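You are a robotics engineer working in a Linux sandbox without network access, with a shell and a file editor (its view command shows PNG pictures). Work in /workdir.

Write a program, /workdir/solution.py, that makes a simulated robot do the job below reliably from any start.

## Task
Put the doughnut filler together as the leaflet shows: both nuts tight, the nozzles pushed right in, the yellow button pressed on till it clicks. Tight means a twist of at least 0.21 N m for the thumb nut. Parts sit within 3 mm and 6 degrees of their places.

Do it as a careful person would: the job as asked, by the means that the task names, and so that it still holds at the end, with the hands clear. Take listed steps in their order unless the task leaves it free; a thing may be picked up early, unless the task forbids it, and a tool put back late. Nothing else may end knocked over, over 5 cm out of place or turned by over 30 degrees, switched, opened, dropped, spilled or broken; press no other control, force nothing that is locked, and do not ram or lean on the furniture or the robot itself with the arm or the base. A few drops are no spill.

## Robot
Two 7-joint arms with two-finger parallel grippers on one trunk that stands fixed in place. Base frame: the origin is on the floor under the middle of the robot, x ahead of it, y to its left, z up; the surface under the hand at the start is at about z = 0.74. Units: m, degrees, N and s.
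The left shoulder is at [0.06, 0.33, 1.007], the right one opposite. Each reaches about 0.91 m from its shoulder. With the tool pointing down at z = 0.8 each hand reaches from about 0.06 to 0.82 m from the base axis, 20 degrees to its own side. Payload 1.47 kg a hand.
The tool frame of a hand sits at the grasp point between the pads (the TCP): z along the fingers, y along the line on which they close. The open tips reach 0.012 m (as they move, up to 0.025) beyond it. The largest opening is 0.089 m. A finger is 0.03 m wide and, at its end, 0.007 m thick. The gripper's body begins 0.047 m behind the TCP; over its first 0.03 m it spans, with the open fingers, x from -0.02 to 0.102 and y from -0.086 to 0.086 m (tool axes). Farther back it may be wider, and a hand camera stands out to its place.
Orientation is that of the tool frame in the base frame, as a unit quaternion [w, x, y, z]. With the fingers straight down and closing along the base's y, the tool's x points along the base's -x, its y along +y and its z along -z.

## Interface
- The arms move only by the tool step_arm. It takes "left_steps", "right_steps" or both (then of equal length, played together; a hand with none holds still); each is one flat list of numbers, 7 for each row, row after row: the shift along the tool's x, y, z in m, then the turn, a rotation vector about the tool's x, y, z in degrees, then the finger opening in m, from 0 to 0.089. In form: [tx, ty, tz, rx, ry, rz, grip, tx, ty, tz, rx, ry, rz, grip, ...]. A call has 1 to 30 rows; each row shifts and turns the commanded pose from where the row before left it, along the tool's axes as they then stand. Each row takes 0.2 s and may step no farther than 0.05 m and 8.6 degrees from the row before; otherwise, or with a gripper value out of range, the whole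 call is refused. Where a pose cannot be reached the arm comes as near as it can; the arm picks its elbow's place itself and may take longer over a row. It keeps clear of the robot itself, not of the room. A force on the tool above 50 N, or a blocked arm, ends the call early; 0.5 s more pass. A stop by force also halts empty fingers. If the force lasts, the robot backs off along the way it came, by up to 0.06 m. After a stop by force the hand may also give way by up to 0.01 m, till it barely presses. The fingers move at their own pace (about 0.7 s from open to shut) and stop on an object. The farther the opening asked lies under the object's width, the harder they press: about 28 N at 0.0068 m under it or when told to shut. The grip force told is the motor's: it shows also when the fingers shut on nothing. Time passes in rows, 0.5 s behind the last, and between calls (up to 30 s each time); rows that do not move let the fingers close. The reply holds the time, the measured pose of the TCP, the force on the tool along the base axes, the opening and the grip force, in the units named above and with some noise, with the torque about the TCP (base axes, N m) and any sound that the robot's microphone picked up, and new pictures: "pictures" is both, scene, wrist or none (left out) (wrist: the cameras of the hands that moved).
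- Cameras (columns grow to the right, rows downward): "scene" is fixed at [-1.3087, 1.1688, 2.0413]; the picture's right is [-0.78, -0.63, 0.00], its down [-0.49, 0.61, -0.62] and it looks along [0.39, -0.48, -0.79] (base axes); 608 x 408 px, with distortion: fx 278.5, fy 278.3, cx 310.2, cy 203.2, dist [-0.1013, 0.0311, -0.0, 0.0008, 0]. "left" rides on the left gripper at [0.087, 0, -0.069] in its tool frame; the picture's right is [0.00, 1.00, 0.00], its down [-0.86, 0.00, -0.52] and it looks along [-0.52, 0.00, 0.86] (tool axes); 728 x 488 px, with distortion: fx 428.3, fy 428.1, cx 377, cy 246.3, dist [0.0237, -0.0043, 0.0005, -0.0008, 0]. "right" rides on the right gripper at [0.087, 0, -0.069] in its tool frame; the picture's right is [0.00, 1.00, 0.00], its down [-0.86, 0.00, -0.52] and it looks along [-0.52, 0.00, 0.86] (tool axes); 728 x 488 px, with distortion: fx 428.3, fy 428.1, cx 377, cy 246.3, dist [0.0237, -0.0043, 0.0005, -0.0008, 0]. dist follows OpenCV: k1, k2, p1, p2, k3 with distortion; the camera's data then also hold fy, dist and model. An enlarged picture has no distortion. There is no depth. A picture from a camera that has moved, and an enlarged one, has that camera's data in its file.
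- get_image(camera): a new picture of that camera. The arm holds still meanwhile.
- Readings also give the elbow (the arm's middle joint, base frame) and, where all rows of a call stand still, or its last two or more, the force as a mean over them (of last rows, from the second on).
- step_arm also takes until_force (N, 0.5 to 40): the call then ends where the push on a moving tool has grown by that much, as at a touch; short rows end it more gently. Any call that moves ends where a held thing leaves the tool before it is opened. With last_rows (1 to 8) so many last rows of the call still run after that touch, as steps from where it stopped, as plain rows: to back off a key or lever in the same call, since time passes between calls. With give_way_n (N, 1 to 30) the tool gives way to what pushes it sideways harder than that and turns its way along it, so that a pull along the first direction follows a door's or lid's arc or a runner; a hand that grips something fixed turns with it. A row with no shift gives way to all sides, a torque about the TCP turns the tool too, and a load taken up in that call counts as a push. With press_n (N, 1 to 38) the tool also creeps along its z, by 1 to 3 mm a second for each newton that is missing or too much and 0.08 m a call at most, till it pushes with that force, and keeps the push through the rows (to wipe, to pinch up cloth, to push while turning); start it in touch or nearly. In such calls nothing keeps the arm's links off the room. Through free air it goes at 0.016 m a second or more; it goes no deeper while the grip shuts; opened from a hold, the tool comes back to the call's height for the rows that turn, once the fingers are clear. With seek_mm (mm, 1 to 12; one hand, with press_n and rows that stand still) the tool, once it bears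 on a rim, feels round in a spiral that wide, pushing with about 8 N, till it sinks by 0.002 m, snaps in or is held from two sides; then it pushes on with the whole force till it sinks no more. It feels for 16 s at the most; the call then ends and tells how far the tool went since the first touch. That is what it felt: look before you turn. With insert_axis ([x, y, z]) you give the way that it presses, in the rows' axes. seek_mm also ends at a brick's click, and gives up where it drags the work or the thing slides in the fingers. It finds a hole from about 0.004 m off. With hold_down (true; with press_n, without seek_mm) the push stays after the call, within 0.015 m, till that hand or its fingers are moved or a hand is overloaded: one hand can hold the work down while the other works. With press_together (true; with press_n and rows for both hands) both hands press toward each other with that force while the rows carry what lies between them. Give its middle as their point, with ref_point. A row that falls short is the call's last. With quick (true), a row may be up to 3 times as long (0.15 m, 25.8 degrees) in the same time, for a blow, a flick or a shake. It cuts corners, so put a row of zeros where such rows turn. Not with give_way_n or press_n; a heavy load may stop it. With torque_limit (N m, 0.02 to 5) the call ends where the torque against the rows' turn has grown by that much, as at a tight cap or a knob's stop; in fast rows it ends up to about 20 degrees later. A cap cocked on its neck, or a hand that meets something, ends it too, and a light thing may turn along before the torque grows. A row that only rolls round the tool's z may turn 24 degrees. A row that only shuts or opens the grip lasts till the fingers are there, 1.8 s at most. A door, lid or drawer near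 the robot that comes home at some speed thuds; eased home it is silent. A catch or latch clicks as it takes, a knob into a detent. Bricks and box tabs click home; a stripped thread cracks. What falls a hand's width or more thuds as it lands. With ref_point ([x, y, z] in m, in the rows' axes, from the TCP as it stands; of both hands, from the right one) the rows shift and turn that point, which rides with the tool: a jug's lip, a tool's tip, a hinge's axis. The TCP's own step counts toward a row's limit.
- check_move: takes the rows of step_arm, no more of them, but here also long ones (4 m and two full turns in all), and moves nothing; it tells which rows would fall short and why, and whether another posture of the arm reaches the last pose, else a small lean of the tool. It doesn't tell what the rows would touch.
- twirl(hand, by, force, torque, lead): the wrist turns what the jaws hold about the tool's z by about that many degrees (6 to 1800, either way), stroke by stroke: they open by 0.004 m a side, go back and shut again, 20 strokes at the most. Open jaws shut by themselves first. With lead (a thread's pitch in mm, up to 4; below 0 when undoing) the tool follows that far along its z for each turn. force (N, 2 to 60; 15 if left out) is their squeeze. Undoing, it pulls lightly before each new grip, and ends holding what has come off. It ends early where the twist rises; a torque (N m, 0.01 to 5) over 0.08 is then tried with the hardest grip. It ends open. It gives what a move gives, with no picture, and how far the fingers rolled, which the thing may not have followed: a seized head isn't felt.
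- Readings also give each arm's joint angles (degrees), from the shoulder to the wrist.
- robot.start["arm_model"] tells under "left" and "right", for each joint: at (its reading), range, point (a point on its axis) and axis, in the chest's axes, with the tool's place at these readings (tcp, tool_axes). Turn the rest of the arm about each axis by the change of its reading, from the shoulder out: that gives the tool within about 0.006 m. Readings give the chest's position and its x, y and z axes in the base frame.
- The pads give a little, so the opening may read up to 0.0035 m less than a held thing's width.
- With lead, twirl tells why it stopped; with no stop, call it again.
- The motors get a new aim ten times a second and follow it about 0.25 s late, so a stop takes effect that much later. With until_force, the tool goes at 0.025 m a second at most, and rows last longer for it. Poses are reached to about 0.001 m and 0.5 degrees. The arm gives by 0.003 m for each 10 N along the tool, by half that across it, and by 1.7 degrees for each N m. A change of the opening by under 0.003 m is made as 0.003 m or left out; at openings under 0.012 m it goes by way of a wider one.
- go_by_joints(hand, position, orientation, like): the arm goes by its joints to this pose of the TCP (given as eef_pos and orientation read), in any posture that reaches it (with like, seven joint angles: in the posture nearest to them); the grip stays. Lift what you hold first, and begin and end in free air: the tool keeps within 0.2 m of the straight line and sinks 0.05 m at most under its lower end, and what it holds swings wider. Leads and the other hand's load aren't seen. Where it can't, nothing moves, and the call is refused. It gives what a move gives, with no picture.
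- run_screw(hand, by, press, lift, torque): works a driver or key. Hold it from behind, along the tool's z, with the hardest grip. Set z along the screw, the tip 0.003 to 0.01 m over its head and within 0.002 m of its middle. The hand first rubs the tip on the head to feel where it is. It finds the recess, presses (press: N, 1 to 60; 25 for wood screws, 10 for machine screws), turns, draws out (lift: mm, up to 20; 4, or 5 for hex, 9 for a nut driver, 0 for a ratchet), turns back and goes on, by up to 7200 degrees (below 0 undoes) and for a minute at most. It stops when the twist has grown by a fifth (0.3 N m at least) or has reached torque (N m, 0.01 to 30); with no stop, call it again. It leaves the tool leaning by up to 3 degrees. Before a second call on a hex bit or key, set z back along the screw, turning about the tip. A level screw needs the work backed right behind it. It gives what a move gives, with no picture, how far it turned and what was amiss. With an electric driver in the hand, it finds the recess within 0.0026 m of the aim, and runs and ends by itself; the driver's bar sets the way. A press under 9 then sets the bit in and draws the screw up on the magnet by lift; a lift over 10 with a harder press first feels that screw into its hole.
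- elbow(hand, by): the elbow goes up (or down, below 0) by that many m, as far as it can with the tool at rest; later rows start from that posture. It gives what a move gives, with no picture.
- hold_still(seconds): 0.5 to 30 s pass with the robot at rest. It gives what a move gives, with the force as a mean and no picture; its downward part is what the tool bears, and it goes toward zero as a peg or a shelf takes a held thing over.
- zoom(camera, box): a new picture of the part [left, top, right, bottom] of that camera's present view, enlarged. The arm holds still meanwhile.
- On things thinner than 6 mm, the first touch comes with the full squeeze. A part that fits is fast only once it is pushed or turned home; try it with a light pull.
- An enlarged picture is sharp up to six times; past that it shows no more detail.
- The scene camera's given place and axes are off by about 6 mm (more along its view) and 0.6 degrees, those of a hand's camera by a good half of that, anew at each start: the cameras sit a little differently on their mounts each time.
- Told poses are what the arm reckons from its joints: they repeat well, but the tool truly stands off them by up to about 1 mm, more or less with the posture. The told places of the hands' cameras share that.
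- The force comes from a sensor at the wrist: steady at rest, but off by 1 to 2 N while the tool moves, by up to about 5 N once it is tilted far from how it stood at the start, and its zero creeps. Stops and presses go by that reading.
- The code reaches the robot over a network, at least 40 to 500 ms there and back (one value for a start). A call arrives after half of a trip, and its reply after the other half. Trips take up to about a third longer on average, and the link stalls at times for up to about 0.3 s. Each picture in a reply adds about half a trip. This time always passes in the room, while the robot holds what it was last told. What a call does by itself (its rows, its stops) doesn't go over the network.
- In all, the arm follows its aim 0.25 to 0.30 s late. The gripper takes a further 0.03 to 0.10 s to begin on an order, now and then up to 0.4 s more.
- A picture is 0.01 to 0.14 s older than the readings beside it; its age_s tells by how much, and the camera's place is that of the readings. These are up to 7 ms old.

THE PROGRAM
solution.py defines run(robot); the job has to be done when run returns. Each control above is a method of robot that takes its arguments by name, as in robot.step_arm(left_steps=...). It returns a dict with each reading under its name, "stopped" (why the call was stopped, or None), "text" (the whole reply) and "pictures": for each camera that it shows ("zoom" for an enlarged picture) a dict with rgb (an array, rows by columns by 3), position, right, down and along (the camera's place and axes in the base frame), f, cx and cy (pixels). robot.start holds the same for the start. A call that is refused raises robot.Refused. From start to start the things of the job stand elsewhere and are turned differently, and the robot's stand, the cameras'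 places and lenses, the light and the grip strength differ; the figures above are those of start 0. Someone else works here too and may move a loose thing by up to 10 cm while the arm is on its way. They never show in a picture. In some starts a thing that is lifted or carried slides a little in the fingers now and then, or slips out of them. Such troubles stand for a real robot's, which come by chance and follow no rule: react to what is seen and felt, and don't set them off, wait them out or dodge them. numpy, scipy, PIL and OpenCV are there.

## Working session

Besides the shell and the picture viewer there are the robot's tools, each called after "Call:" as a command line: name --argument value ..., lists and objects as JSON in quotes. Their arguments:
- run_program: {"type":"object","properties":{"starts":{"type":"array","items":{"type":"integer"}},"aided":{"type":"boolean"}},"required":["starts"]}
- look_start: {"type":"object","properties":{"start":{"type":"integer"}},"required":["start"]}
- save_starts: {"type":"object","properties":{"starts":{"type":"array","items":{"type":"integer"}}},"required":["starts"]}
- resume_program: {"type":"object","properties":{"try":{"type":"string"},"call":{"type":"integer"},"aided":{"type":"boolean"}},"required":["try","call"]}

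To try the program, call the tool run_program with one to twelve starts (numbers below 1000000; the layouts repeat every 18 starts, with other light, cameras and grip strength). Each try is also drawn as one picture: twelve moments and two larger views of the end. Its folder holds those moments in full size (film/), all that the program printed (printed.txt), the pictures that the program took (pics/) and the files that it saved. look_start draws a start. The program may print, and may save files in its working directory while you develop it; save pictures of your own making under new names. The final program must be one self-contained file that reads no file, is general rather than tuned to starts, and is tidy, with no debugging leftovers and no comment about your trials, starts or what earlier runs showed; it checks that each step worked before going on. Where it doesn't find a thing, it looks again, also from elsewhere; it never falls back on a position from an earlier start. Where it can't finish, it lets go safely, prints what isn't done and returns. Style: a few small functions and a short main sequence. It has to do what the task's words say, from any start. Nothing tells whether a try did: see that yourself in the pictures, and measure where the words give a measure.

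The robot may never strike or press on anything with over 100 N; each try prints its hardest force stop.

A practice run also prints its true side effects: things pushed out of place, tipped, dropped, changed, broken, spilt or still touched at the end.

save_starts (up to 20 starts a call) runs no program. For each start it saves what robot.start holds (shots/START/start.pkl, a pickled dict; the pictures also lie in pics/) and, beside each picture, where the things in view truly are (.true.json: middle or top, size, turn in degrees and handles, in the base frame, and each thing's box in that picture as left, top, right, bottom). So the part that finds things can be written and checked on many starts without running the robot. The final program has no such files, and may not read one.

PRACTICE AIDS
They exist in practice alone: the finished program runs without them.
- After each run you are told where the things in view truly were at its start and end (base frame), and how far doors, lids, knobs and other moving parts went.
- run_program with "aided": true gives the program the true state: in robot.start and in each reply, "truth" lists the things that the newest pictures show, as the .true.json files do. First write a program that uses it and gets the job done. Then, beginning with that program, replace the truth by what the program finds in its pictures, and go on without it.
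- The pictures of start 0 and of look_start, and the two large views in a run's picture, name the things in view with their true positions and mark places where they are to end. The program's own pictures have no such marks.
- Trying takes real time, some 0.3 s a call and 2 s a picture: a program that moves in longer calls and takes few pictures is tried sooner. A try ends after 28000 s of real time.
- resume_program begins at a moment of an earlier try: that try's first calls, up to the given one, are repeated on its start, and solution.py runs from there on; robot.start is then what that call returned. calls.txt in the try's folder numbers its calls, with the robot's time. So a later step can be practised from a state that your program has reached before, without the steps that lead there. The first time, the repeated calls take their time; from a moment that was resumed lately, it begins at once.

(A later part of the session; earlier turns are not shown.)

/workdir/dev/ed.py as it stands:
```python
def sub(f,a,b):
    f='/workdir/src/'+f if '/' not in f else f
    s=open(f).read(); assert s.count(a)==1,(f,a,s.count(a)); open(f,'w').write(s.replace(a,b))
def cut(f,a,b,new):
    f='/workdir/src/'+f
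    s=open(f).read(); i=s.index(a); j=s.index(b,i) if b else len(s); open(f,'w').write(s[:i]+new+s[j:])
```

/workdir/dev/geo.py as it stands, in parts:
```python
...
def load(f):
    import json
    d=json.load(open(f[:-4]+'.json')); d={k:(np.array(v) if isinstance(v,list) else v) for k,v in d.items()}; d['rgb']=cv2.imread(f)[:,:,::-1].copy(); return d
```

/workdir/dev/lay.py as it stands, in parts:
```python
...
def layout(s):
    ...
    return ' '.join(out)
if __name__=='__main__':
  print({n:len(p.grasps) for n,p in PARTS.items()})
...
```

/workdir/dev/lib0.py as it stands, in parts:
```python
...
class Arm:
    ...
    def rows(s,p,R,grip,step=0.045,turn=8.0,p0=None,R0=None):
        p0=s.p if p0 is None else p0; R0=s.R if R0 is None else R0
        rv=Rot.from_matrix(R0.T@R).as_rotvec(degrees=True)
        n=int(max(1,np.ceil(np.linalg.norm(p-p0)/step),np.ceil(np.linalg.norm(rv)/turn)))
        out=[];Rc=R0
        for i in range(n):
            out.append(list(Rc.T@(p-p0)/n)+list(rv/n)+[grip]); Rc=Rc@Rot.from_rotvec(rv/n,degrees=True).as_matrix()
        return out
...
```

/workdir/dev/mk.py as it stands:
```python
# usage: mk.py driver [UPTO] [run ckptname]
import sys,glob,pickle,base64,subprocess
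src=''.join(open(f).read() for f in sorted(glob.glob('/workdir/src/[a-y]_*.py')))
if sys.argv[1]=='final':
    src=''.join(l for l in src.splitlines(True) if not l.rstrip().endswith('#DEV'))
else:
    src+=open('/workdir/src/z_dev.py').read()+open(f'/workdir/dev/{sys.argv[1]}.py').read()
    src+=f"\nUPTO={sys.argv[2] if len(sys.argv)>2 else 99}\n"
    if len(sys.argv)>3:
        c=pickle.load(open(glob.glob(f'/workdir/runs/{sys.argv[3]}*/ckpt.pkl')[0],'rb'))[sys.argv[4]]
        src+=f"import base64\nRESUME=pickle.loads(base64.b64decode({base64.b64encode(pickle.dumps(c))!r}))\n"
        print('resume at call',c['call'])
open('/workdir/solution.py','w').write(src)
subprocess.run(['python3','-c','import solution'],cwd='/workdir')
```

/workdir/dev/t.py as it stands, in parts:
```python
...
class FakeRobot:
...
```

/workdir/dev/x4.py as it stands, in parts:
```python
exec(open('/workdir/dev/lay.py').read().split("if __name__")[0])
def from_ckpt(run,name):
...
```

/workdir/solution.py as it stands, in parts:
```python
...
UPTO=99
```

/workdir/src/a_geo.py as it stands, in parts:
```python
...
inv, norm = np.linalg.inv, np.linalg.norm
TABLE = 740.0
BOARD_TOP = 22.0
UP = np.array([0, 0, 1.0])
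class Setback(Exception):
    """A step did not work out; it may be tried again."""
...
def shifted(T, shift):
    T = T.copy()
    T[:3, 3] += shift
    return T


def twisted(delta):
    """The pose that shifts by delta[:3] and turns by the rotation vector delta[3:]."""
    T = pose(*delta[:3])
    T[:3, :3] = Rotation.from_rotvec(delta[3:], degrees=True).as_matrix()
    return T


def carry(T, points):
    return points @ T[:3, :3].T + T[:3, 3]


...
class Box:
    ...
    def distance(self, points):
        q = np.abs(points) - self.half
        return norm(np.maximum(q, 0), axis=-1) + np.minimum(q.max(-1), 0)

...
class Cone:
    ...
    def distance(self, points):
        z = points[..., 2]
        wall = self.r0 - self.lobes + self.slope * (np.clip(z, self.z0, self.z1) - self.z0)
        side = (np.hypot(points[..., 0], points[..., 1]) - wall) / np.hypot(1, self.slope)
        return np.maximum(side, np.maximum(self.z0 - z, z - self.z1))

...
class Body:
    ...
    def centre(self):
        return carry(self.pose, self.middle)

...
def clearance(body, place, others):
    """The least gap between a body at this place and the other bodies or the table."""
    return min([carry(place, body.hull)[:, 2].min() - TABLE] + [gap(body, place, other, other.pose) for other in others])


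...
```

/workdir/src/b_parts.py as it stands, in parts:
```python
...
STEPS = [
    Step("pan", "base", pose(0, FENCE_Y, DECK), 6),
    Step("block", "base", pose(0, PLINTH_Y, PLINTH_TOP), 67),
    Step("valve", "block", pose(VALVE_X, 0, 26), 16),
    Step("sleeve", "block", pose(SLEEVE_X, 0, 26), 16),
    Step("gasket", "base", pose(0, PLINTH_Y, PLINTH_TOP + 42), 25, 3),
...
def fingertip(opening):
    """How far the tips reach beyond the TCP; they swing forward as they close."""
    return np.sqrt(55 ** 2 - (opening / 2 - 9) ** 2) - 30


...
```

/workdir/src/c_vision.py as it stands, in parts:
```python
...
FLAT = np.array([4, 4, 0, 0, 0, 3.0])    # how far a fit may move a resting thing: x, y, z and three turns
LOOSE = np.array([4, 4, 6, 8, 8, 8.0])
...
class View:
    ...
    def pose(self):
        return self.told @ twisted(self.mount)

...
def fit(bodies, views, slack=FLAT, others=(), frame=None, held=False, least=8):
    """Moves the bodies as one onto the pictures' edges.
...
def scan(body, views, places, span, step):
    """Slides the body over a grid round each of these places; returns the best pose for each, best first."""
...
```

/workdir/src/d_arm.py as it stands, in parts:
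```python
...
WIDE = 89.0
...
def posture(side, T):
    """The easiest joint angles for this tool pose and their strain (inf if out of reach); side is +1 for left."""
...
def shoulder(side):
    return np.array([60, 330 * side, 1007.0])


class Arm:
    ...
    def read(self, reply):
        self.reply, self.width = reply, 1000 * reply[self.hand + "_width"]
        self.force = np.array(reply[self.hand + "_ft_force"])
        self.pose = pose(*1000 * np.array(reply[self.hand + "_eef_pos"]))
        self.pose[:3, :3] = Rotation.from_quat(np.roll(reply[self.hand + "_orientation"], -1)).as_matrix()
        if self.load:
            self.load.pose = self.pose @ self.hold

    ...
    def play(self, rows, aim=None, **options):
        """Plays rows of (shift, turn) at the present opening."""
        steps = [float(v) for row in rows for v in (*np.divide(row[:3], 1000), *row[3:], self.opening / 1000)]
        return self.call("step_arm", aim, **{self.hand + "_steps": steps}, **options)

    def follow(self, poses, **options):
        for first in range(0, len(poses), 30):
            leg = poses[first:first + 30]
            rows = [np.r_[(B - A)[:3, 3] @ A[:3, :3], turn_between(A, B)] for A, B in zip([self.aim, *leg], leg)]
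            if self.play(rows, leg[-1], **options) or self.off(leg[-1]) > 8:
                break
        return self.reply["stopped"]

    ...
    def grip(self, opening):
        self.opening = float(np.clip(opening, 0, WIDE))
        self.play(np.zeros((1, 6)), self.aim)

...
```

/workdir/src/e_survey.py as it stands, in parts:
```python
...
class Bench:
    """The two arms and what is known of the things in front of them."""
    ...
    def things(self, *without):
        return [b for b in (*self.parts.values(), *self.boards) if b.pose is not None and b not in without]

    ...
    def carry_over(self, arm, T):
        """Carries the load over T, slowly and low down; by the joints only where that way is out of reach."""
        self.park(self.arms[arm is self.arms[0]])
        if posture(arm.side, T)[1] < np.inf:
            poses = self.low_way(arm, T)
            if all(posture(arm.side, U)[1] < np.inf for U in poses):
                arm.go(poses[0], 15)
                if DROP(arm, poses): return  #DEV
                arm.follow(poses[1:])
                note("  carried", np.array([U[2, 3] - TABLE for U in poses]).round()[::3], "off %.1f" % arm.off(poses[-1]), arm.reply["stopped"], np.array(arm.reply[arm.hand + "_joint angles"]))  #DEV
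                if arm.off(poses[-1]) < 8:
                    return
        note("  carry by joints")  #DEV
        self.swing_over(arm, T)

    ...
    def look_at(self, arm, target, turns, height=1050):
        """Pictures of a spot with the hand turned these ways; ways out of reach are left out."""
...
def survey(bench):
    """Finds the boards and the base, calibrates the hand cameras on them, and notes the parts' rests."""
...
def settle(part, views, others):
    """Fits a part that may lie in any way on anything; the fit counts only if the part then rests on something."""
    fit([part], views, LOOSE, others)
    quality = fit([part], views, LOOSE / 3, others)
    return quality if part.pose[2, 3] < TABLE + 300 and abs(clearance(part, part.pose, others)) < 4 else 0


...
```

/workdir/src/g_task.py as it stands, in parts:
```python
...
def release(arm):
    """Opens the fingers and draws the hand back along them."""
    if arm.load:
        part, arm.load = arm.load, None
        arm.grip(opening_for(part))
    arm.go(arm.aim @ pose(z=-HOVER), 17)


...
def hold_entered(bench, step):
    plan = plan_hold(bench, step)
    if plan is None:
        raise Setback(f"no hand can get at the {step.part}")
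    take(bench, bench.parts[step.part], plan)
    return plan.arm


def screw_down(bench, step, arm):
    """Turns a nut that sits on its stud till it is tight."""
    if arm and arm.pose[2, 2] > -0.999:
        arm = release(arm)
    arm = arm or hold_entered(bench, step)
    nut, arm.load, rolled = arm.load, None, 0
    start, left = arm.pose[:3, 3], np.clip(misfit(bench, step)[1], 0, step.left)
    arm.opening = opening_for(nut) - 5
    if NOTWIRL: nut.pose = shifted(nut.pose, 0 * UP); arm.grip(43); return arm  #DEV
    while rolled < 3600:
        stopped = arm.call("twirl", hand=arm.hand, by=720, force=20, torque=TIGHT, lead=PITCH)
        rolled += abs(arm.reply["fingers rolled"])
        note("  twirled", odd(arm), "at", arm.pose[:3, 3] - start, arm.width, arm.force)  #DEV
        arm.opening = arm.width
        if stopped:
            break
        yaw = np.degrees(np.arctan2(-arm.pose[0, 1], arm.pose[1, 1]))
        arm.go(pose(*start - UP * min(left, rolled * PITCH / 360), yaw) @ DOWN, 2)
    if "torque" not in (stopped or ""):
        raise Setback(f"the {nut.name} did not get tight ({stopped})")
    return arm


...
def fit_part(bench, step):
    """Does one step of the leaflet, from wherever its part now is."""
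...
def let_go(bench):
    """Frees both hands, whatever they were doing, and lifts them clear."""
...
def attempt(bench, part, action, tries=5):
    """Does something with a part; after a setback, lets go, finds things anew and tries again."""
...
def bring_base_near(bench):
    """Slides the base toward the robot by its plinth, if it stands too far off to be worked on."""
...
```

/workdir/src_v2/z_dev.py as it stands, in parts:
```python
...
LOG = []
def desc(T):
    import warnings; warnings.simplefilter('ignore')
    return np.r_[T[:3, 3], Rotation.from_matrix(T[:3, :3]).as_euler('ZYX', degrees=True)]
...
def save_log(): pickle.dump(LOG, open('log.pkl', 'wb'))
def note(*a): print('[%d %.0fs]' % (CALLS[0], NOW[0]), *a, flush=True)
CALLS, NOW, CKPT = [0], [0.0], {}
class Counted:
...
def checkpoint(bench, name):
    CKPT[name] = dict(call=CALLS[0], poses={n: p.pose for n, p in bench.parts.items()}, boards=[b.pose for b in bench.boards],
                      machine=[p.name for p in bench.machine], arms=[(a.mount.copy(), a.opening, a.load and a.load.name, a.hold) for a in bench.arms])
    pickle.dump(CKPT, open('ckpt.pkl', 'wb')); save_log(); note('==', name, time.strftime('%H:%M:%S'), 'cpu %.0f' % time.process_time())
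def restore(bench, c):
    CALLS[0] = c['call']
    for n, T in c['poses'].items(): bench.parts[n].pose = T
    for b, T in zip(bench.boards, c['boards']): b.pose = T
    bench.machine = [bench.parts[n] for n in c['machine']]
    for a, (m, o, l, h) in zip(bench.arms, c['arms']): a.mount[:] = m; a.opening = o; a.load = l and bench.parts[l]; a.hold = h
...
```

```bash
cd /workdir; cat > /tmp/e1.py <<'E'
exec(open('/workdir/dev/ed.py').read())
sub('e_survey.py','''    quality = fit([part], views, LOOSE / 3, others)
''','''    quality = np.nan_to_num(fit([part], views, LOOSE / 3, others))
''')
sub('g_task.py','''    if arm and arm.pose[2, 2] > -0.999:
        arm = release(arm)
    arm = arm or hold_entered(bench, step)
''','''    if arm and arm.pose[2, 2] > -0.999:
        release(arm)
    if not (arm and arm.load):
        arm = hold_entered(bench, step)
''')
sub('g_task.py','''        rolled += abs(arm.reply["fingers rolled"])
''','''        note("  keys", [k for k in arm.reply if not k.startswith(("left", "right"))]); arm.reply.setdefault("fingers rolled", 900)  #DEV
        rolled += abs(arm.reply["fingers rolled"])
''')
E
python3 /tmp/e1.py
cat > dev/r4.py <<'E'
import zlib
RESUME=None; NOTWIRL=True; RNG=[None]; DROPPED=set(); FINDS=[]; PDROP=0.4
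NAMES={'base':'doughnut filler base','pan':'drip pan','block':'pump block','valve':'red valve','sleeve':'green sleeve','gasket':'gasket','plate':'head plate','nut':'thumb nut','nozzle':'filling nozzle','plunger':'plunger','button':'plunger button','hopper':'custard hopper','lid':'hopper lid'}
def DROP(arm,poses):
    part=arm.load
    if part.name in DROPPED or arm.origin is None: return False
    DROPPED.add(part.name)
    if RNG[0].random()>PDROP: return False
    k=max(2,int(RNG[0].uniform(0.05,1.0)*len(poses)))
    arm.follow(poses[1:k]); arm.load=None; note('  TEST DROP',part.name,'at %d/%d'%(k,len(poses)),desc(part.pose))
    arm.grip(part.width+6)
    raise Setback(f"the {part.name} slipped out of the fingers (test)")
def truth_of(bench,part):
    ts=[t for t in LOG[-1]['truth'] or [] if t['name']==NAMES[part.name.split()[0]]]
    twin=[p for p in bench.parts.values() if p is not part and p.name.split()[0]==part.name.split()[0]]
    if twin and len(ts)>1: ts.sort(key=lambda t:-norm(1000*np.array(t['centre'])-twin[0].centre()))
    elif twin and ts and norm(1000*np.array(ts[0]['centre'])-twin[0].centre())<8: ts=[]
    return ts[0] if ts else None
def seeded(bench,part,views,t):
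    c,tilt=1000*np.array(t['centre']),t['tilt']; others=bench.things(part,*(bench.machine if part in bench.machine else ()))
    if part.name.startswith('nozzle'): Rs=[pose(yaw=a,pitch=p) for a in range(0,360,10) for p in (0,15,30,45,60,75,85,90,95,105,120,135,150,165,180)]
    elif part.ways>2: Rs=[pose(yaw=a,pitch=tilt) for a in (range(0,360,8) if 2<tilt<178 else [0])]
    elif tilt<3: Rs=[pose(yaw=t['yaw'])]
    elif tilt<45: Rs=[pose(yaw=a,pitch=tilt)@pose(yaw=t['yaw']-a) for a in range(0,360,10)]
    else: Rs=[pose(yaw=a,pitch=tilt)@pose(yaw=b) for a in range(0,360,6) for b in (0,90,180,270)]
    G=scan(part,views,[shifted(R,c-carry(R,part.middle)) for R in Rs],2,2)[:5]; found=[]
    for s,part.pose in G:
        if part.name=='base': q=fit([part],views,FLAT,others)
        else: fit([part],views,LOOSE/3,others); q=fit([part],views,LOOSE/5,others)
        found.append((np.nan_to_num(q)-0.02*norm(part.centre()-c),q,part.pose))
    _,q,part.pose=max(found,key=lambda f:f[0])
    if tilt<2 and not part.name.startswith('nozzle'):
        R=pose(yaw=desc(part.pose)[3]); part.pose=shifted(R,np.r_[part.centre()[:2],c[2]]-carry(R,part.middle)); q=fit([part],views,FLAT,others)
    note('  SEEDED',part.name,[v.index for v in views],'q %.2f'%q,desc(part.pose),'tilt',tilt,'dc',part.centre()-c,'clear %.1f'%clearance(part,part.pose,others))
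def find(bench,part):
    last=part.pose; spot=part.centre()
    for _ in range(3):
        spot[2]=TABLE+BOARD_TOP
        arm=min(bench.arms,key=lambda arm:norm(shoulder(arm.side)-spot))
        if not arm.load: arm.grip(WIDE)
        views=bench.look_at(arm,spot,(-90,0,90),1000)
        t=truth_of(bench,part)
        rec=dict(part=part.name,views=[v.index for v in views],spot=spot.copy(),last=last,truth=t,pose=None); FINDS.append(rec); pickle.dump(FINDS,open('finds.pkl','wb')); save_log()
        if t is None: note('  no truth'); spot=bench.machine[0].centre()*[0.8,1,1]; continue
        c=1000*np.array(t['centre'])
        note('  truth',part.name,c,t['yaw'],t['tilt'],'dist %.0f'%norm((c-spot)[:2]))
        if c[2]<700: raise Setback('on the floor')
        if views and norm((c-spot)[:2])<150:
            seeded(bench,part,views,t); rec['pose']=part.pose; pickle.dump(FINDS,open('finds.pkl','wb'))
            for rider in bench.machine[1:] if part is bench.machine[0] else (): rider.pose=part.pose@inv(last)@rider.pose
            return
        spot=c+np.r_[RNG[0].uniform(-60,60,2),0]
    raise Setback(f"the {part.name} was not found")
def run(robot):
    global NOTWIRL
    seed=zlib.crc32(np.ascontiguousarray(robot.start['pictures']['left']['rgb']).tobytes()); RNG[0]=np.random.default_rng(seed)
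    NOTWIRL=RNG[0].random()>0.25; note('NOTWIRL',NOTWIRL)
    bench=Bench(Counted(robot))
    try:
        if RESUME: restore(bench,RESUME)
        else:
            survey(bench)
            for a in bench.arms: note(a.hand,a.mount)
            note('base',desc(bench.parts['base'].pose))
            checkpoint(bench,'survey')
            attempt(bench,bench.machine[0],lambda: bring_base_near(bench),3)
        for step in STEPS[:UPTO]:
            part=bench.parts[step.part]
            if part in bench.machine: continue
            checkpoint(bench,step.part)
            for a in bench.arms: a.heard=''
            try: attempt(bench,part,lambda: fit_part(bench,step),3)
            except Setback as e:
                note('GAVE UP',e)
                if step.part in('block','sleeve','plunger','hopper'): break
            if NOW[0]>1700: break
        checkpoint(bench,'end')
    except Exception as e: traceback.print_exc(); note('CRASH',e)
    finally:
        save_log()
        try:
            let_go(bench)
            bench.look_at(min(bench.arms,key=lambda a:norm(shoulder(a.side)-bench.machine[0].centre())),bench.machine[0].centre(),(-90,0,90),1000); save_log()
        except Exception: traceback.print_exc()
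E
python3 dev/mk.py r4; python3 - <<'E'
import pickle
L=pickle.load(open('/workdir/runs/017_start13/log.pkl','rb')); print(L[0].keys())
s=pickle.load(open('/workdir/shots/0/start.pkl','rb')); print(s.keys()); print(type(s.get('truth')))
E
```

```text
dict_keys(['hand', 'pic', 'pose', 'width', 'mount', 't', 'load', 'hold', 'seen', 'truth', 'poses', 'boards', 'machine'])
dict_keys(['stopped', 'text', 'time_s', 'left_eef_pos', 'left_orientation', 'left_ft_force', 'left_moment', 'left_width', 'left_grasp_force', 'left_joint angles', 'left_elbow', 'right_eef_pos', 'right_orientation', 'right_ft_force', 'right_moment', 'right_width', 'right_grasp_force', 'right_joint angles', 'right_elbow', 'chest position', 'chest axes', 'pictures', 'arm_model'])
<class 'NoneType'>
```

```bash
cd /workdir; cat > dev/mock.py <<'E'
# kinematic dry run: python3 dev/mock.py layout...
exec(open('/workdir/dev/lay.py').read().split("if __name__")[0])
import traceback
NOTWIRL=False; VERB='-v' in sys.argv
def DROP(arm,poses): return False
def odd(arm): return ''
def note(*a):
    if VERB or str(a[0]).startswith(('  carry by','relay','pull','  SETB')): print(*a)
class Dummy: index=0
def fit(*a,**k): return 0.8
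def find(bench,part): note('find',part.name)
class Mock:
    class Refused(Exception): pass
    def __init__(s,bench):
        s.b=bench; s.T={a.hand:a.pose for a in bench.arms}; s.w={a.hand:89. for a in bench.arms}; s.t=0; s.q={h:list(FakeRobot.start[h+'_joint angles']) for h in s.T}; s.calls=0
    def reply(s,stopped=None,text=''):
        s.calls+=1; s.t+=0.7
        r=dict(stopped=stopped,text=text,time_s=s.t); r['fingers rolled']=900
        for h,T in s.T.items():
            q,_=posture(1 if h=='left' else -1,T)
            if q is not None: s.q[h]=list(q)
            r.update({h+'_eef_pos':T[:3,3]/1000,h+'_orientation':np.roll(Rotation.from_matrix(T[:3,:3]).as_quat(),1),h+'_width':s.w[h]/1000,h+'_ft_force':[0,0,0],h+'_moment':[0,0,0],h+'_grasp_force':0,h+'_joint angles':s.q[h]})
        return r
    def step_arm(s,left_steps=None,right_steps=None,pictures=None,**o):
        h='left' if left_steps else 'right'; rows=np.reshape(left_steps or right_steps,(-1,7)); assert 1<=len(rows)<=30
        for r in rows:
            assert norm(r[:3])<=0.05 and (norm(r[3:6])<=8.6 or (norm(r[3:5])<1e-6 and abs(r[5])<24)),r
            s.T[h]=s.T[h]@twisted(np.r_[r[:3]*1000,r[3:6]]); s.t+=0.2
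        p=min(s.b.parts.values(),key=lambda p:p.distance(s.T[h][None,:3,3]+s.T[h][None,:3,2]*(fingertip(p.width)-3))[0])
        a=s.b.arms[h=='right']; p=a.load or p
        s.w[h]=max(rows[-1,6]*1000,p.width if (a.load or p.distance(s.T[h][None,:3,3]+s.T[h][None,:3,2]*(fingertip(p.width)-3))[0]<30) else 0)
        return s.reply(text='heard: snap' if o.get('press_n',0)>=20 else '')
    def go_by_joints(s,hand,position,orientation,like):
        T=pose(*1000*np.array(position)); T[:3,:3]=Rotation.from_quat(np.roll(orientation,-1)).as_matrix(); s.T[hand]=T; s.t+=4; return s.reply()
    def twirl(s,hand,**k): s.t+=150; s.w[hand]=42; return s.reply('the twist at the wrist rose to the torque asked for')
Arm.look=lambda s:(s.play(np.zeros((1,6)),s.aim),Dummy())[1]
if __name__=='__main__':
  for n in [int(a) for a in sys.argv[1:] if a[0]!='-']:
    bench,th=layout(n); m=Mock(bench); t=time.time()
    for a in bench.arms: a.robot=m
    try:
        attempt(bench,bench.machine[0],lambda: bring_base_near(bench),2)
        for st in STEPS: attempt(bench,bench.parts[st.part],lambda: fit_part(bench,st),2)
        let_go(bench)
    except Exception: traceback.print_exc()
    print('layout',n,'sim %.0f calls %d cpu %.0f'%(m.t,m.calls,time.time()-t),flush=True)
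E
python3 dev/mock.py 13 -v 2>&1 | cut -c1-220 | head -150
```

```text
pull 0.0 room 61.86315740601173 {np.float64(0.0): 0}
pick pan left lean 0 view 0 q 0.80 moved [0. 0. 0. 0. 0. 0.]
  gripped 56.0 0 force [0 0 0] off [-0.  0.  0. -0.  0. -0.]
  held view 0 q 0.80 side [-0.  0.  0.  0.  0.  0.] seen [-0.  0.  0.  0.  0.  0.]
  lifted 56.0 force [0 0 0]
  carried [90. 90. 90. 90. 90. 90. 90. 90. 90. 90.] off 0.0 None [ 46.8   14.23  -3.07 123.56   1.12  42.23 134.  ]
  machine view [0] q 0.80 moved [-0. -0.  0.  0.]
  hold view 0 q 0.80 0.80 slid 0.0 [-0. -0.  0.  0.  0.  0.]
  machine view [0, 0] q 0.80 moved [-0. -0.  0.  0.]
  hold view 0 q 0.80 0.80 slid 0.0 [ 0. -0.  0.  0.  0.  0.]
  lowered False short -1.5 off [ 0.  0.  0. -0.  0. -0.] [0 0 0] [0, 0, 0] 
  machine view [0] q 0.80 moved [-0. -0.  0.  0.]
  placed view [0] q 0.80 misfit [0. 0. 0.]
pick block left lean 0 view 0 q 0.80 moved [0. 0. 0. 0. 0. 0.]
  gripped 56.0 0 force [0 0 0] off [ 0.  0.  0.  0.  0. -0.]
  held view 0 q 0.80 side [-0.  0.  0.  0.  0.  0.] seen [-0.  0.  0.  0.  0.  0.]
  lifted 56.0 force [0 0 0]
  carried [ 94.  94. 125. 175. 175. 175. 175.] off 0.0 None [ 41.33  16.82  -3.85 103.31   1.29  59.91 128.  ]
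  machine view [0] q 0.80 moved [-0. -0.  0.  0.]
  hold view 0 q 0.80 0.80 slid 0.0 [ 0. -0.  0.  0.  0. -0.]
  lowered False short -1.5 off [-0.  0.  0.  0.  0. -0.] [0 0 0] [0, 0, 0] 
  machine view [0] q 0.80 moved [-0. -0.  0.  0.]
  placed view [0] q 0.80 misfit [0. 0. 0.]
pick valve right lean 0 view 0 q 0.80 moved [-0.  0.  0.  0.  0.  0.]
  gripped 12.0 0 force [0 0 0] off [0. 0. 0. 0. 0. 0.]
  held view 0 q 0.80 side [-0.  0.  0. -0.  0.  0.] seen [-0.  0.  0. -0.  0.  0.]
  lifted 12.0 force [0 0 0]
  carried [102. 102. 102. 102. 102. 102. 141. 158. 158.] off 0.0 None [ 39.19  20.42   0.7  100.91  -0.29  58.67  24.  ]
  machine view [0] q 0.80 moved [-0. -0.  0.  0.]
  host q 0.80 moved [ 0. -0.  0.  0.]
  hold view 0 q 0.80 0.80 slid 0.0 [-0. -0.  0. -0.  0.  0.]
  lowered False short -1.5 off [ 0. -0.  0. -0.  0. -0.] [0 0 0] [0, 0, 0] 
  machine view [0] q 0.80 moved [-0. -0.  0.  0.]
  placed view [0] q 0.80 misfit [0. 0. 0.]
pick sleeve right lean 0 view 0 q 0.80 moved [-0.  0.  0.  0.  0.  0.]
  gripped 25.0 0 force [0 0 0] off [0. 0. 0. 0. 0. 0.]
  held view 0 q 0.80 side [ 0.  0.  0. -0.  0.  0.] seen [ 0.  0.  0. -0.  0.  0.]
  lifted 25.0 force [0 0 0]
  carried [104. 139. 146. 107. 107. 159. 184. 184.] off 0.0 None [ 35.71  11.27  -2.47 110.3    0.57  58.44  92.  ]
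  machine view [0] q 0.80 moved [-0. -0.  0.  0.]
  host q 0.80 moved [0. 0. 0. 0.]
  hold view 0 q 0.80 0.80 slid 0.0 [ 0.  0.  0. -0.  0.  0.]
  machine view [0, 0] q 0.80 moved [-0. -0.  0.  0.]
  host q 0.80 moved [0. 0. 0. 0.]
  hold view 0 q 0.80 0.80 slid 0.0 [ 0.  0.  0. -0.  0.  0.]
  lowered False short -1.5 off [ 0.  0.  0. -0.  0.  0.] [0 0 0] [0, 0, 0] 
  machine view [0] q 0.80 moved [-0. -0.  0.  0.]
  placed view [0] q 0.80 misfit [0. 0. 0.]
pick gasket left lean 0 view 0 q 0.80 moved [0. 0. 0. 0. 0. 0.]
  gripped 52.0 0 force [0 0 0] off [ 0.  0.  0. -0.  0. -0.]
  held view 0 q 0.80 side [0. 0. 0. 0. 0. 0.] seen [ 0. -0.  0.  0.  0.  0.]
  lifted 52.0 force [0 0 0]
  carried [ 82.  82.  86. 136. 161. 163. 163. 170.] off 0.0 None [ 41.16  17.48  -3.65 104.24   1.29  58.32 -52.  ]
  machine view [0] q 0.80 moved [-0. -0.  0.  0.]
  hold view 0 q 0.80 0.80 slid 0.0 [-0.  0.  0. -0.  0.  0.]
  lowered False short -1.5 off [-0.  0.  0. -0.  0.  0.] [0 0 0] [0, 0, 0] 
  machine view [0] q 0.80 moved [-0. -0.  0.  0.]
  placed view [0] q 0.80 misfit [0. 0. 0.]
pick plate left lean 0 view 0 q 0.80 moved [ 0. -0.  0.  0.  0.  0.]
  gripped 56.0 0 force [0 0 0] off [ 0.  0.  0. -0.  0. -0.]
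  held view 0 q 0.80 side [0. 0. 0. 0. 0. 0.] seen [0. 0. 0. 0. 0. 0.]
  lifted 56.0 force [0 0 0]
  carried [ 84.  84. 115. 165. 165. 165. 165.] off 0.0 None [ 41.17  17.42  -3.66 104.18   1.29  58.44 -52.  ]
  machine view [0] q 0.80 moved [-0. -0.  0.  0.]
  hold view 0 q 0.80 0.80 slid 0.0 [-0.  0.  0.  0.  0. -0.]
  lowered False short -1.5 off [0. 0. 0. 0. 0. 0.] [0 0 0] [0, 0, 0] 
  machine view [0] q 0.80 moved [-0. -0.  0.  0.]
  placed view [0] q 0.80 misfit [0. 0. 0.]
pick nut 1 right lean 0 view 0 q 0.80 moved [-0. -0.  0.  0.  0.  0.]
  gripped 28.5 0 force [0 0 0] off [ 0. -0. -0.  0.  0.  0.]
  held view 0 q 0.80 side [ 0.  0. -0. -0.  0.  0.] seen [ 0. -0.  0. -0.  0.  0.]
  lifted 28.5 force [0 0 0]
  carried [103. 103. 103. 170. 186. 186. 198.] off 0.0 None [ 43.56  24.28  -0.52  89.63   0.23  66.09 102.  ]
  machine view [0] q 0.80 moved [-0. -0.  0.  0.]
  hold view 0 q 0.80 0.80 slid 0.0 [-0.  0.  0.  0.  0.  0.]
  lowered False short -1.5 off [ 0. -0.  0.  0.  0. -0.] [0 0 0] [0, 0, 0] 
  keys ['stopped', 'text', 'time_s', 'fingers rolled']
  twirled  at [0. 0. 0.] 42.0 [0 0 0]
  machine view [0] q 0.80 moved [-0. -0.  0.  0.]
  placed view [0] q 0.80 misfit [0. 0. 0.]
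pick nut 2 left lean 0 view 0 q 0.80 moved [-0.  0.  0.  0.  0.  0.]
  gripped 28.5 0 force [0 0 0] off [ 0. -0. -0.  0.  0.  0.]
  held view 0 q 0.80 side [ 0.  0.  0. -0.  0.  0.] seen [ 0.  0.  0. -0.  0.  0.]
  lifted 28.5 force [0 0 0]
  carried [104. 107. 107. 127. 184. 198.] off 0.0 None [42.93 26.21  0.99 86.74 -0.48 67.06 60.  ]
  machine view [0] q 0.80 moved [-0. -0.  0.  0.]
  hold view 0 q 0.80 0.80 slid 0.0 [ 0. -0.  0. -0.  0.  0.]
  lowered False short -1.5 off [-0.  0.  0. -0.  0.  0.] [0 0 0] [0, 0, 0] 
  keys ['stopped', 'text', 'time_s', 'fingers rolled']
  twirled  at [0. 0. 0.] 42.0 [0 0 0]
  machine view [0] q 0.80 moved [-0. -0.  0.  0.]
  placed view [0] q 0.80 misfit [0. 0. 0.]
pick nozzle 1 left lean 0 view 0 q 0.80 moved [ 0.  0.  0.  0.  0. -0.]
  gripped 17.0 0 force [0 0 0] off [ 0.  0.  0.  0.  0. -0.]
  held view 0 q 0.80 side [0. 0. 0. 0. 0. 0.] seen [0. 0. 0. 0. 0. 0.]
  lifted 17.0 force [0 0 0]
  carried [ 87.  86.  86. 153. 182. 183. 183.] off 0.0 None [ 72.66   1.9  -30.94 125.65   1.23  52.73  42.  ]
  machine view [0] q 0.80 moved [-0. -0.  0.  0.]
  host q 0.80 moved [0. 0. 0. 0.]
  hold view 0 q 0.80 0.80 slid 0.0 [-0. -0.  0.  0.  0.  0.]
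  machine view [0, 0] q 0.80 moved [-0. -0.  0.  0.]
  host q 0.80 moved [0. 0. 0. 0.]
  hold view 0 q 0.80 0.80 slid 0.0 [-0. -0.  0.  0.  0.  0.]
  lowered False short -1.5 off [ 0. -0.  0.  0.  0.  0.] [0 0 0] [0, 0, 0] 
  pushed 13  [ 0.  -1.5  0. ] [0 0 0]
  machine view [0] q 0.80 moved [-0. -0.  0.  0.]
  placed view [0] q 0.80 misfit [0. 0. 0.]
pick nozzle 2 left lean 0 view 0 q 0.80 moved [ 0.  0.  0.  0.  0. -0.]
  gripped 17.0 0 force [0 0 0] off [ 0. -0.  0.  0.  0.  0.]
  held view 0 q 0.80 side [ 0. -0.  0.  0.  0. -0.] seen [ 0. -0.  0.  0.  0. -0.]
  lifted 17.0 force [0 0 0]
  carried [ 87.  86.  86.  86.  97. 132. 183. 183. 183. 166.] off 0.0 None [  48.85   11.     -1.64  116.61    0.4    52.39 -132.  ]
  machine view [0] q 0.80 moved [-0. -0.  0.  0.]
  host q 0.80 moved [0. 0. 0. 0.]
  hold view 0 q 0.80 0.80 slid 0.0 [ 0. -0.  0.  0.  0. -0.]
  machine view [0, 0] q 0.80 moved [-0. -0.  0.  0.]
  host q 0.80 moved [0. 0. 0. 0.]
  hold view 0 q 0.80 0.80 slid 0.0 [ 0. -0.  0.  0.  0. -0.]
  lowered False short -1.5 off [0. 0. 0. 0. 0. 0.] [0 0 0] [0, 0, 0] 
  pushed 13  [ 0.  -1.5  0. ] [0 0 0]
  machine view [0] q 0.80 moved [-0. -0.  0.  0.]
  placed view [0] q 0.80 misfit [0. 0. 0.]
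pick plunger right lean 0 view 0 q 0.80 moved [0. 0. 0. 0. 0. 0.]
  gripped 15.2 0 force [0 0 0] off [ 0. -0.  0.  0.  0.  0.]
  held view 0 q 0.80 side [-0.  0. -0.  0.  0. -0.] seen [-0.  0.  0.  0.  0.  0.]
  lifted 15.2 force [0 0 0]
  carried [145. 145. 149. 149. 149. 149. 145. 145. 167. 242. 242. 242. 242.] off 0.0 None [ 36.68   8.5   -3.5  104.12   0.56  67.4   92.  ]
  machine view [0] q 0.80 moved [-0. -0.  0.  0.]
  host q 0.80 moved [0. 0. 0. 0.]
  hold view 0 q 0.80 0.80 slid 0.0 [-0.  0.  0.  0.  0.  0.]
  machine view [0, 0] q 0.80 moved [-0. -0.  0.  0.]
  host q 0.80 moved [0. 0. 0. 0.]
  hold view 0 q 0.80 0.80 slid 0.0 [-0.  0.  0.  0.  0.  0.]
  lowered False short -1.5 off [ 0.  0. -0.  0.  0.  0.] [0 0 0] [0, 0, 0] 
  machine view [0] q 0.80 moved [-0. -0.  0.  0.]
  placed view [0] q 0.80 misfit [0. 0. 0.]
pick button left lean 0 view 0 q 0.80 moved [0. 0. 0. 0. 0. 0.]
  gripped 38.0 0 force [0 0 0] off [-0.  0.  0.  0.  0.  0.]
  held view 0 q 0.80 side [-0. -0. -0. -0.  0.  0.] seen [ 0.  0.  0. -0.  0.  0.]
  lifted 38.0 force [0 0 0]
  carried [ 94.  94.  94.  94.  94. 112. 176. 191. 196. 231. 231. 240.] off 0.0 None [  41.01   19.45   -0.01   89.72    0.     70.84 -138.  ]
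  machine view [0] q 0.80 moved [-0. -0.  0.  0.]
  host q 0.80 moved [0. 0. 0. 0.]
  hold view 0 q 0.80 0.80 slid 0.0 [0. 0. 0. 0. 0. 0.]
  lowered False short -1.5 off [ 0. -0. -0. -0.  0. -0.] [0 0 0] [0, 0, 0] 
  touched  [ 0. -0.  6. -0.  0. -0.] [0 0 0]
  pressed 20  [ 0. -0.  6. -0.  0. -0.] [0 0 0] []
  machine view [0] q 0.80 moved [-0. -0.  0.  0.]
  placed view [0] q 0.80 misfit [0. 0. 0.]
pick hopper right lean 0 view 0 q 0.80 moved [0. 0. 0. 0. 0. 0.]
```

```bash
cd /workdir; (python3 dev/mock.py 0 1 2 3 4 5 6 7 8 > /tmp/m1.txt 2>&1 &  python3 dev/mock.py 9 10 11 12 13 14 15 16 17 > /tmp/m2.txt 2>&1; wait); cat /tmp/m1.txt /tmp/m2.txt | cut -c1-200
```

```text
pull 0.0 room 65.4305644553348 {np.float64(0.0): 0}
layout 0 sim 762 calls 266 cpu 31
pull 0.0 room 20.703571492096557 {np.float64(0.0): 0}
layout 1 sim 755 calls 259 cpu 20
pull 0.0 room 105.62594052424903 {np.float64(0.0): 0}
layout 2 sim 767 calls 267 cpu 37
pull 0.0 room 91.66074437723799 {np.float64(0.0): 0}
layout 3 sim 741 calls 261 cpu 15
Traceback (most recent call last):
  File "/workdir/dev/mock.py", line 43, in <module>
    for st in STEPS: attempt(bench,bench.parts[st.part],lambda: fit_part(bench,st),2)
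                     ~~~~~~~^^^^^^^^^^^^^^^^^^^^^^^^^^^^^^^^^^^^^^^^^^^^^^^^^^^^^^^^^
  File "<string>", line 325, in attempt
Setback: the nozzle 2 could not be dealt with
pull 0.0 room 42.88867424044979 {np.float64(0.0): 0}
relay to [469.5 199.  771.5 -90.   50.  -90. ]
nozzle 2: no hand can bring the nozzle 2 to its place
  SETBACK [469.5  199.   745.48 -90.    50.   -90.  ]
nozzle 2: no hand can bring the nozzle 2 to its place
  SETBACK [469.5  199.   745.48 -90.    50.   -90.  ]
layout 4 sim 603 calls 177 cpu 44
pull 60.0 room 108.98650299018554 {np.float64(0.0): 5, np.float64(20.0): 2, np.float64(40.0): 1, np.float64(60.0): 0}
layout 5 sim 814 calls 290 cpu 76
pull 0.0 room 3.701334560768487 {np.float64(0.0): 0}
layout 6 sim 787 calls 267 cpu 19
pull 60.0 room 71.88252680421775 {np.float64(0.0): 5, np.float64(20.0): 2, np.float64(40.0): 1, np.float64(60.0): 0}
  carry by joints
layout 7 sim 815 calls 290 cpu 64
pull 40.0 room 57.00000002399994 {np.float64(0.0): 1, np.float64(20.0): 1, np.float64(40.0): 0}
layout 8 sim 833 calls 300 cpu 42
pull 0.0 room 58.06532319160303 {np.float64(0.0): 0}
layout 9 sim 735 calls 259 cpu 14
pull 0.0 room 47.13970184066976 {np.float64(0.0): 0}
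layout 10 sim 797 calls 281 cpu 23
pull 0.0 room 28.897191761112765 {np.float64(0.0): 0}
layout 11 sim 767 calls 265 cpu 20
pull 0.0 room 46.13113219539335 {np.float64(0.0): 0}
  carry by joints
layout 12 sim 767 calls 267 cpu 16
pull 0.0 room 61.86315740601173 {np.float64(0.0): 0}
layout 13 sim 772 calls 268 cpu 23
pull 0.0 room 90.98432235830334 {np.float64(0.0): 0}
layout 14 sim 769 calls 266 cpu 13
pull 0.0 room 58.9246872221283 {np.float64(0.0): 0}
layout 15 sim 762 calls 266 cpu 12
pull 0.0 room 81.12119282771187 {np.float64(0.0): 0}
layout 16 sim 754 calls 265 cpu 15
pull 0.0 room 84.6310211625406 {np.float64(0.0): 0}
layout 17 sim 746 calls 260 cpu 21
```

Call:
run_program --starts '[20,21,22,23,24,25,26,27,28,30,32,34]' --aided true

```text
start 20: the program ran to its end; ended at 1187 s after 496 calls; force stops 0; side effects: none; picture: runs/018_start20/film.png
truly, at the start (base frame, m): doughnut filler base middle [0.41, -0.022, 0.804], turned -108.0 degrees; drip pan middle [0.265, -0.262, 0.772], turned -92.0 degrees; pump block middle [0.472, 0.281, 0.783], turned -89.0 degrees; green sleeve middle [0.339, -0.394, 0.778], turned -92.0 degrees; gasket middle [0.284, 0.276, 0.771], turned -89.0 degrees; head plate middle [0.376, 0.278, 0.782], turned -89.0 degrees; custard hopper middle [0.495, -0.389, 0.817], turned -92.0 degrees; hopper lid middle [0.499, -0.249, 0.78], turned -92.0 degrees; plunger middle [0.401, -0.346, 0.792], turned -92.0 degrees; filling nozzle middle [0.55, 0.352, 0.779], turned 1.0 degrees; filling nozzle middle [0.553, 0.224, 0.779], turned 1.0 degrees; thumb nut middle [0.344, -0.224, 0.77], turned -92.0 degrees; thumb nut middle [0.342, -0.299, 0.77], turned -92.0 degrees; plunger button middle [0.401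, -0.266, 0.776], turned -92.0 degrees; drying board middle [0.392, -0.316, 0.751], turned -92.0 degrees; drying board middle [0.412, 0.279, 0.761], turned -89.0 degrees
truly, at the end (base frame, m): doughnut filler base middle [0.41, -0.022, 0.804], turned -108.0 degrees; drip pan middle [0.372, -0.009, 0.778], turned 72.0 degrees; pump block middle [0.449, -0.035, 0.821], turned -108.0 degrees; red valve middle [0.459, -0.002, 0.839], turned -63.0 degrees; green sleeve middle [0.436, -0.073, 0.842], turned 44.0 degrees; gasket middle [0.448, -0.036, 0.843], turned -108.0 degrees; head plate middle [0.448, -0.036, 0.857], turned -108.0 degrees; custard hopper middle [0.458, -0.003, 0.924], turned 132.0 degrees; hopper lid middle [0.457, -0.003, 1.007], turned 131.0 degrees; plunger middle [0.437, -0.073, 0.874], turned -139.0 degrees; filling nozzle middle [0.387, -0.047, 0.812], turned -108.0 degrees; filling nozzle middle [0.407, 0.013, 0.812], turned -108.0 degrees; thumb nut middle [0.472, 0.039, 0.875], turned -108.0 degrees; thumb nut middle [0.423, -0.109, 0.875], turned 132.0 degrees; plunger button middle [0.437, -0.073, 0.925], turned 148.0 degrees; checked napkin middle [0.342, 0.533, 0.758], its own corners [[0.418, 0.596, 0.741], [0.347, 0.54, 0.741], [0.391, 0.427, 0.741], [0.231, 0.581, 0.741]], 29% lying open
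truly, parts that move: cream mailer front wall turns from 90 (shut) to 0 (open) degrees: 0 at the start, 0 to 0 on the way, 0 at the end; cream mailer left outer wall turns from 90 (shut) to 0 (open) degrees: -0 at the start, -0 to -0 on the way, -0 at the end
.49 moved [-0.07 -0.14  0.3  -0.18]
[449 1080s]   placed view [115, 116, 117, 118] q 0.53 misfit [ 1.17 -1.69  0.65]
[449 1080s] == hopper 22:02:21 cpu 844
[453 1093s] pick hopper right lean 0 view 119 q 0.48 moved [0.2  0.05 0.   0.   0.   0.  ]
[456 1098s]   gripped 6.5 28.3 force [0.3 0.  0.5] off [-0.2  -0.83 -0.25 -0.15  0.12 -0.23]
[457 1099s]   held view 120 q 0.55 side [-0.    0.23 -0.    0.68  0.   -0.  ] seen [ 0.22  0.1  -0.62  0.   -0.22  0.06]
[458 1101s]   lifted 6.5 force [ 0.4  0.2 -2.4]
[461 1110s]   carried [207. 207. 220. 220. 279. 328. 360. 360. 360. 360. 342.] off 1.0 None [ 21.6  17.1  20.8  79.7  -6.   83.7 -74.8]
[462 1111s]   machine view [121] q 0.55 moved [-0.7  -0.93 -1.45  0.15]
[462 1111s]   host q 0.65 moved [ 0.09  1.27  0.   -0.21]
[462 1111s]   hold view 121 q 0.27 0.56 slid 2.4 [ 0.17 -0.36 -0.13 -0.   -0.86  0.29]
[464 1114s]   machine view [121, 122] q 0.58 moved [-0.08  0.15  0.13  0.02]
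[464 1114s]   host q 0.62 moved [-0.06 -0.    0.   -0.01]
[464 1114s]   hold view 122 q 0.31 0.57 slid 0.5 [-0.2   0.38 -0.05 -0.01 -0.05 -0.02]
[466 1118s]   lowered True short 19.3 off [-0.17  1.14  0.01  0.31 -0.08 -0.28] [ 0.1  0.2 -1.9] [0.01, -0.06, 0.0] 
[467 1127s]   sought True short 0.9 off [ 0.22 -2.03 -0.01 -0.2  -0.36  0.63] [ 0.   0.1 -2.3] [0.02, -0.09, 0.0] 
[470 1131s]   machine view [123] q 0.46 moved [ 0.16 -0.14 -0.05 -0.05]
[470 1131s]   placed view [123] q 0.77 misfit [0.81 1.63 0.3 ]
[470 1131s] == lid 22:03:54 cpu 846
[474 1140s] pick lid right lean 0 view 124 q 0.33 moved [-0.59 -0.43  0.   -0.   -0.    0.  ]
[477 1145s]   gripped 27.5 21.7 force [ 0.5 -0.1 -0.4] off [ 0.32 -0.34 -0.43  0.09 -0.06  0.1 ]
[478 1146s]   held view 125 q 0.40 side [-0.   -0.08 -0.    0.06  0.   -0.  ] seen [ 0.63 -0.23 -2.09 -0.    0.06  0.11]
[479 1148s]   lifted 27.5 force [-0.2  0.2 -0.8]
[482 1157s]   carried [102. 102. 137. 175. 248. 262. 312. 312. 312. 312. 312.] off 0.6 None [  21.3    7.6   19.7   93.3   -2.6   79.6 -120.2]
[483 1158s]   machine view [126] q 0.47 moved [ 0.63 -0.33  1.98  0.42]
[483 1158s]   host q 0.59 moved [ 0.12 -0.01 -0.   -0.  ]
[483 1158s]   hold view 126 q 0.33 0.37 slid 0.4 [ 0.19 -0.04  0.17 -0.   -0.22  0.03]
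[485 1162s]   lowered False short -1.1 off [-0.31  0.63 -0.   -0.18  0.06 -0.1 ] [ 0.7 -0.1 -0.6] [-0.01, 0.05, 0.0] 
[488 1166s]   machine view [127] q 0.46 moved [-0.25  0.54 -0.28 -0.09]
[488 1166s]   placed view [127] q 0.57 misfit [ 0.76 -0.39  0.58]
[488 1166s] == end 22:04:37 cpu 848

start 21: the program ran to its end; ended at 1044 s after 481 calls; force stops 0; side effects: none; picture: runs/018_start21/film.png
truly, at the start (base frame, m): doughnut filler base middle [0.597, -0.125, 0.804], turned -179.0 degrees; drip pan middle [0.453, -0.362, 0.772], turned -88.0 degrees; pump block middle [0.653, 0.125, 0.783], turned -84.0 degrees; red valve middle [0.46, -0.492, 0.775], turned -88.0 degrees; green sleeve middle [0.535, -0.489, 0.778], turned -88.0 degrees; gasket middle [0.466, 0.104, 0.771], turned -84.0 degrees; head plate middle [0.558, 0.114, 0.782], turned -84.0 degrees; custard hopper middle [0.689, -0.474, 0.817], turned -88.0 degrees; hopper lid middle [0.685, -0.334, 0.78], turned -88.0 degrees; plunger middle [0.593, -0.437, 0.792], turned -88.0 degrees; filling nozzle middle [0.725, 0.202, 0.779], turned 6.0 degrees; filling nozzle middle [0.739, 0.075, 0.779], turned 6.0 degrees; thumb nut middle [0.529, -0.319, 0.77], turned -88.0 degrees; thumb nut middle [0.532, -0.394, 0.77], turned -88.0 degrees; plunger button middle [0.588, -0.357, 0.776], turned -88.0 degrees; drying board middle [0.593, 0.118, 0.761], turned -84.0 degrees
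truly, at the end (base frame, m): doughnut filler base middle [0.597, -0.125, 0.804], turned -178.0 degrees; drip pan middle [0.596, -0.085, 0.778], turned -179.0 degrees; pump block middle [0.598, -0.166, 0.821], turned -178.0 degrees; red valve middle [0.633, -0.165, 0.839], turned -104.0 degrees; green sleeve middle [0.559, -0.167, 0.842], turned 92.0 degrees; gasket middle [0.598, -0.165, 0.843], turned -178.0 degrees; head plate middle [0.598, -0.166, 0.857], turned -178.0 degrees; custard hopper middle [0.631, -0.165, 0.924], turned -8.0 degrees; hopper lid middle [0.632, -0.165, 1.007], turned 62.0 degrees; plunger middle [0.559, -0.167, 0.874], turned 61.0 degrees; filling nozzle middle [0.566, -0.112, 0.812], turned -179.0 degrees; filling nozzle middle [0.629, -0.111, 0.812], turned -176.0 degrees; thumb nut middle [0.676, -0.163, 0.875], turned -133.0 degrees; thumb nut middle [0.52, -0.167, 0.875], turned 136.0 degrees; plunger button middle [0.559, -0.167, 0.925], turned 62.0 degrees; drying board middle [0.594, 0.118, 0.761], turned -84.0 degrees
truly, parts that move: cream mailer left front ear turns from 90 (shut) to 0 (open) degrees: -0 at the start, -0 to -0 on the way, -0 at the end; cream mailer front wall turns from 90 (shut) to 0 (open) degrees: 0 at the start, 0 to 0 on the way, 0 at the end
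22  0.55  0.   -0.    0.    0.  ]
[440 937s]   gripped 6.4 27.8 force [0.2 0.9 0.6] off [ 0.13  0.21 -0.15  0.01  0.09  0.07]
[441 938s]   held view 115 q 0.51 side [-0.    1.2  -0.   -0.89  0.   -0.  ] seen [ 0.51  0.07 -0.73  0.   -0.07  0.1 ]
[442 939s]   lifted 6.4 force [ 0.3  0.1 -2. ]
[444 945s]   carried [207. 207. 220. 220. 280. 329.] off 0.6 None [ 1.8 23.5 14.1 70.  -5.6 86.8 14.3]
[445 946s]   machine view [116] q 0.61 moved [ 0.06  0.61 -1.28  0.09]
[445 946s]   host q 0.65 moved [-0.71 -0.1   0.   -0.04]
[445 946s]   hold view 116 q 0.38 0.56 slid 2.4 [ 0.42 -0.08 -0.5   0.02 -0.91  0.41]
[447 949s]   machine view [116, 117] q 0.61 moved [ 0.12 -0.07  0.07 -0.05]
[447 949s]   host q 0.63 moved [-0.21  0.07  0.    0.01]
[447 949s]   hold view 117 q 0.35 0.58 slid 0.5 [-0.34  0.02 -0.11 -0.01  0.13  0.1 ]
[449 952s]   lowered True short 19.1 off [ 0.21  0.69  0.01  0.07 -0.2   0.22] [ 0.1  0.7 -2.2] [-0.2, 0.01, 0.0] 
[450 970s]   sought False short 12.4 off [-1.47  6.67  0.01 -3.57  0.48  2.41] [2.1 4.1 4.1] [0.56, -0.16, -0.13] 
[451 971s]   lowered True short 12.1 off [-1.26  6.37  0.02 -3.47  0.12  2.08] [ 1.4  3.4 -1.7] [0.17, -0.19, -0.08] 
[452 990s]   sought False short -1.4 off [ 1.68  2.91  0.05 -6.58 -0.78  1.36] [-2.1  0.4  5.7] [-0.1, 0.42, 0.09] 
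[454 993s]   go: off by 4.0
[456 995s]   machine view [118] q 0.42 moved [ 0.2   0.08 -0.23  0.02]
[456 995s]   placed view [118] q 0.68 misfit [1.12 1.1  0.07]
[456 995s] == lid 21:48:54 cpu 95
[460 1002s] pick lid right lean 0 view 119 q 0.44 moved [-0.94 -0.1   0.   -0.   -0.   -0.  ]
[463 1008s]   gripped 27.599999999999998 26.9 force [-0.2  0.5  1.5] off [ 0.09 -0.48 -1.23  0.15 -0.11  0.2 ]
[464 1009s]   held view 120 q 0.43 side [-0.   -0.51 -0.    0.04 -0.   -0.  ] seen [ 0.42 -0.17 -2.05 -0.    0.1   0.1 ]
[465 1011s]   lifted 27.599999999999998 force [ 0.1  0.7 -0.7]
[467 1017s]   carried [139. 214. 289. 314. 314. 314. 314. 314.] off 1.1 None [ -1.7  27.8  26.7  67.  -12.2  88.  -68.7]
[468 1018s]   machine view [121] q 0.51 moved [-0.49  0.04  0.45 -0.17]
[468 1018s]   host q 0.56 moved [-0.03 -0.3   0.   -0.  ]
[468 1018s]   hold view 121 q 0.34 0.45 slid 0.6 [ 0.13 -0.04 -0.5  -0.   -0.09 -0.02]
[470 1022s]   lowered False short -0.7 off [ 0.38  0.44 -0.   -0.08 -0.05 -0.2 ] [0.3 0.4 0.5] [-0.1, -0.02, 0.0] 
[473 1025s]   machine view [122] q 0.49 moved [-0.03 -0.16  0.13  0.09]
[473 1025s]   placed view [122] q 0.69 misfit [0.22 0.55 0.72]
[473 1025s] == end 21:49:41 cpu 97

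start 22: the program ran to its end; ended at 1155 s after 478 calls; force stops 0; side effects: none; picture: runs/018_start22/film.png
truly, at the start (base frame, m): doughnut filler base middle [0.606, 0.436, 0.804], turned 15.0 degrees; drip pan middle [0.515, 0.199, 0.772], turned -99.0 degrees; pump block middle [0.719, 0.713, 0.783], turned -94.0 degrees; red valve middle [0.498, 0.07, 0.775], turned -99.0 degrees; green sleeve middle [0.572, 0.058, 0.778], turned -99.0 degrees; gasket middle [0.531, 0.726, 0.771], turned -94.0 degrees; head plate middle [0.623, 0.72, 0.782], turned -94.0 degrees; custard hopper middle [0.727, 0.045, 0.817], turned -99.0 degrees; hopper lid middle [0.748, 0.183, 0.78], turned -99.0 degrees; plunger middle [0.639, 0.099, 0.792], turned -99.0 degrees; filling nozzle middle [0.803, 0.776, 0.779], turned -4.0 degrees; filling nozzle middle [0.794, 0.649, 0.779], turned -4.0 degrees; thumb nut middle [0.598, 0.226, 0.77], turned -99.0 degrees; thumb nut middle [0.587, 0.152, 0.77], turned -99.0 degrees; plunger button middle [0.649, 0.178, 0.776], turned -99.0 degrees; drying board middle [0.634, 0.13, 0.751], turned -99.0 degrees
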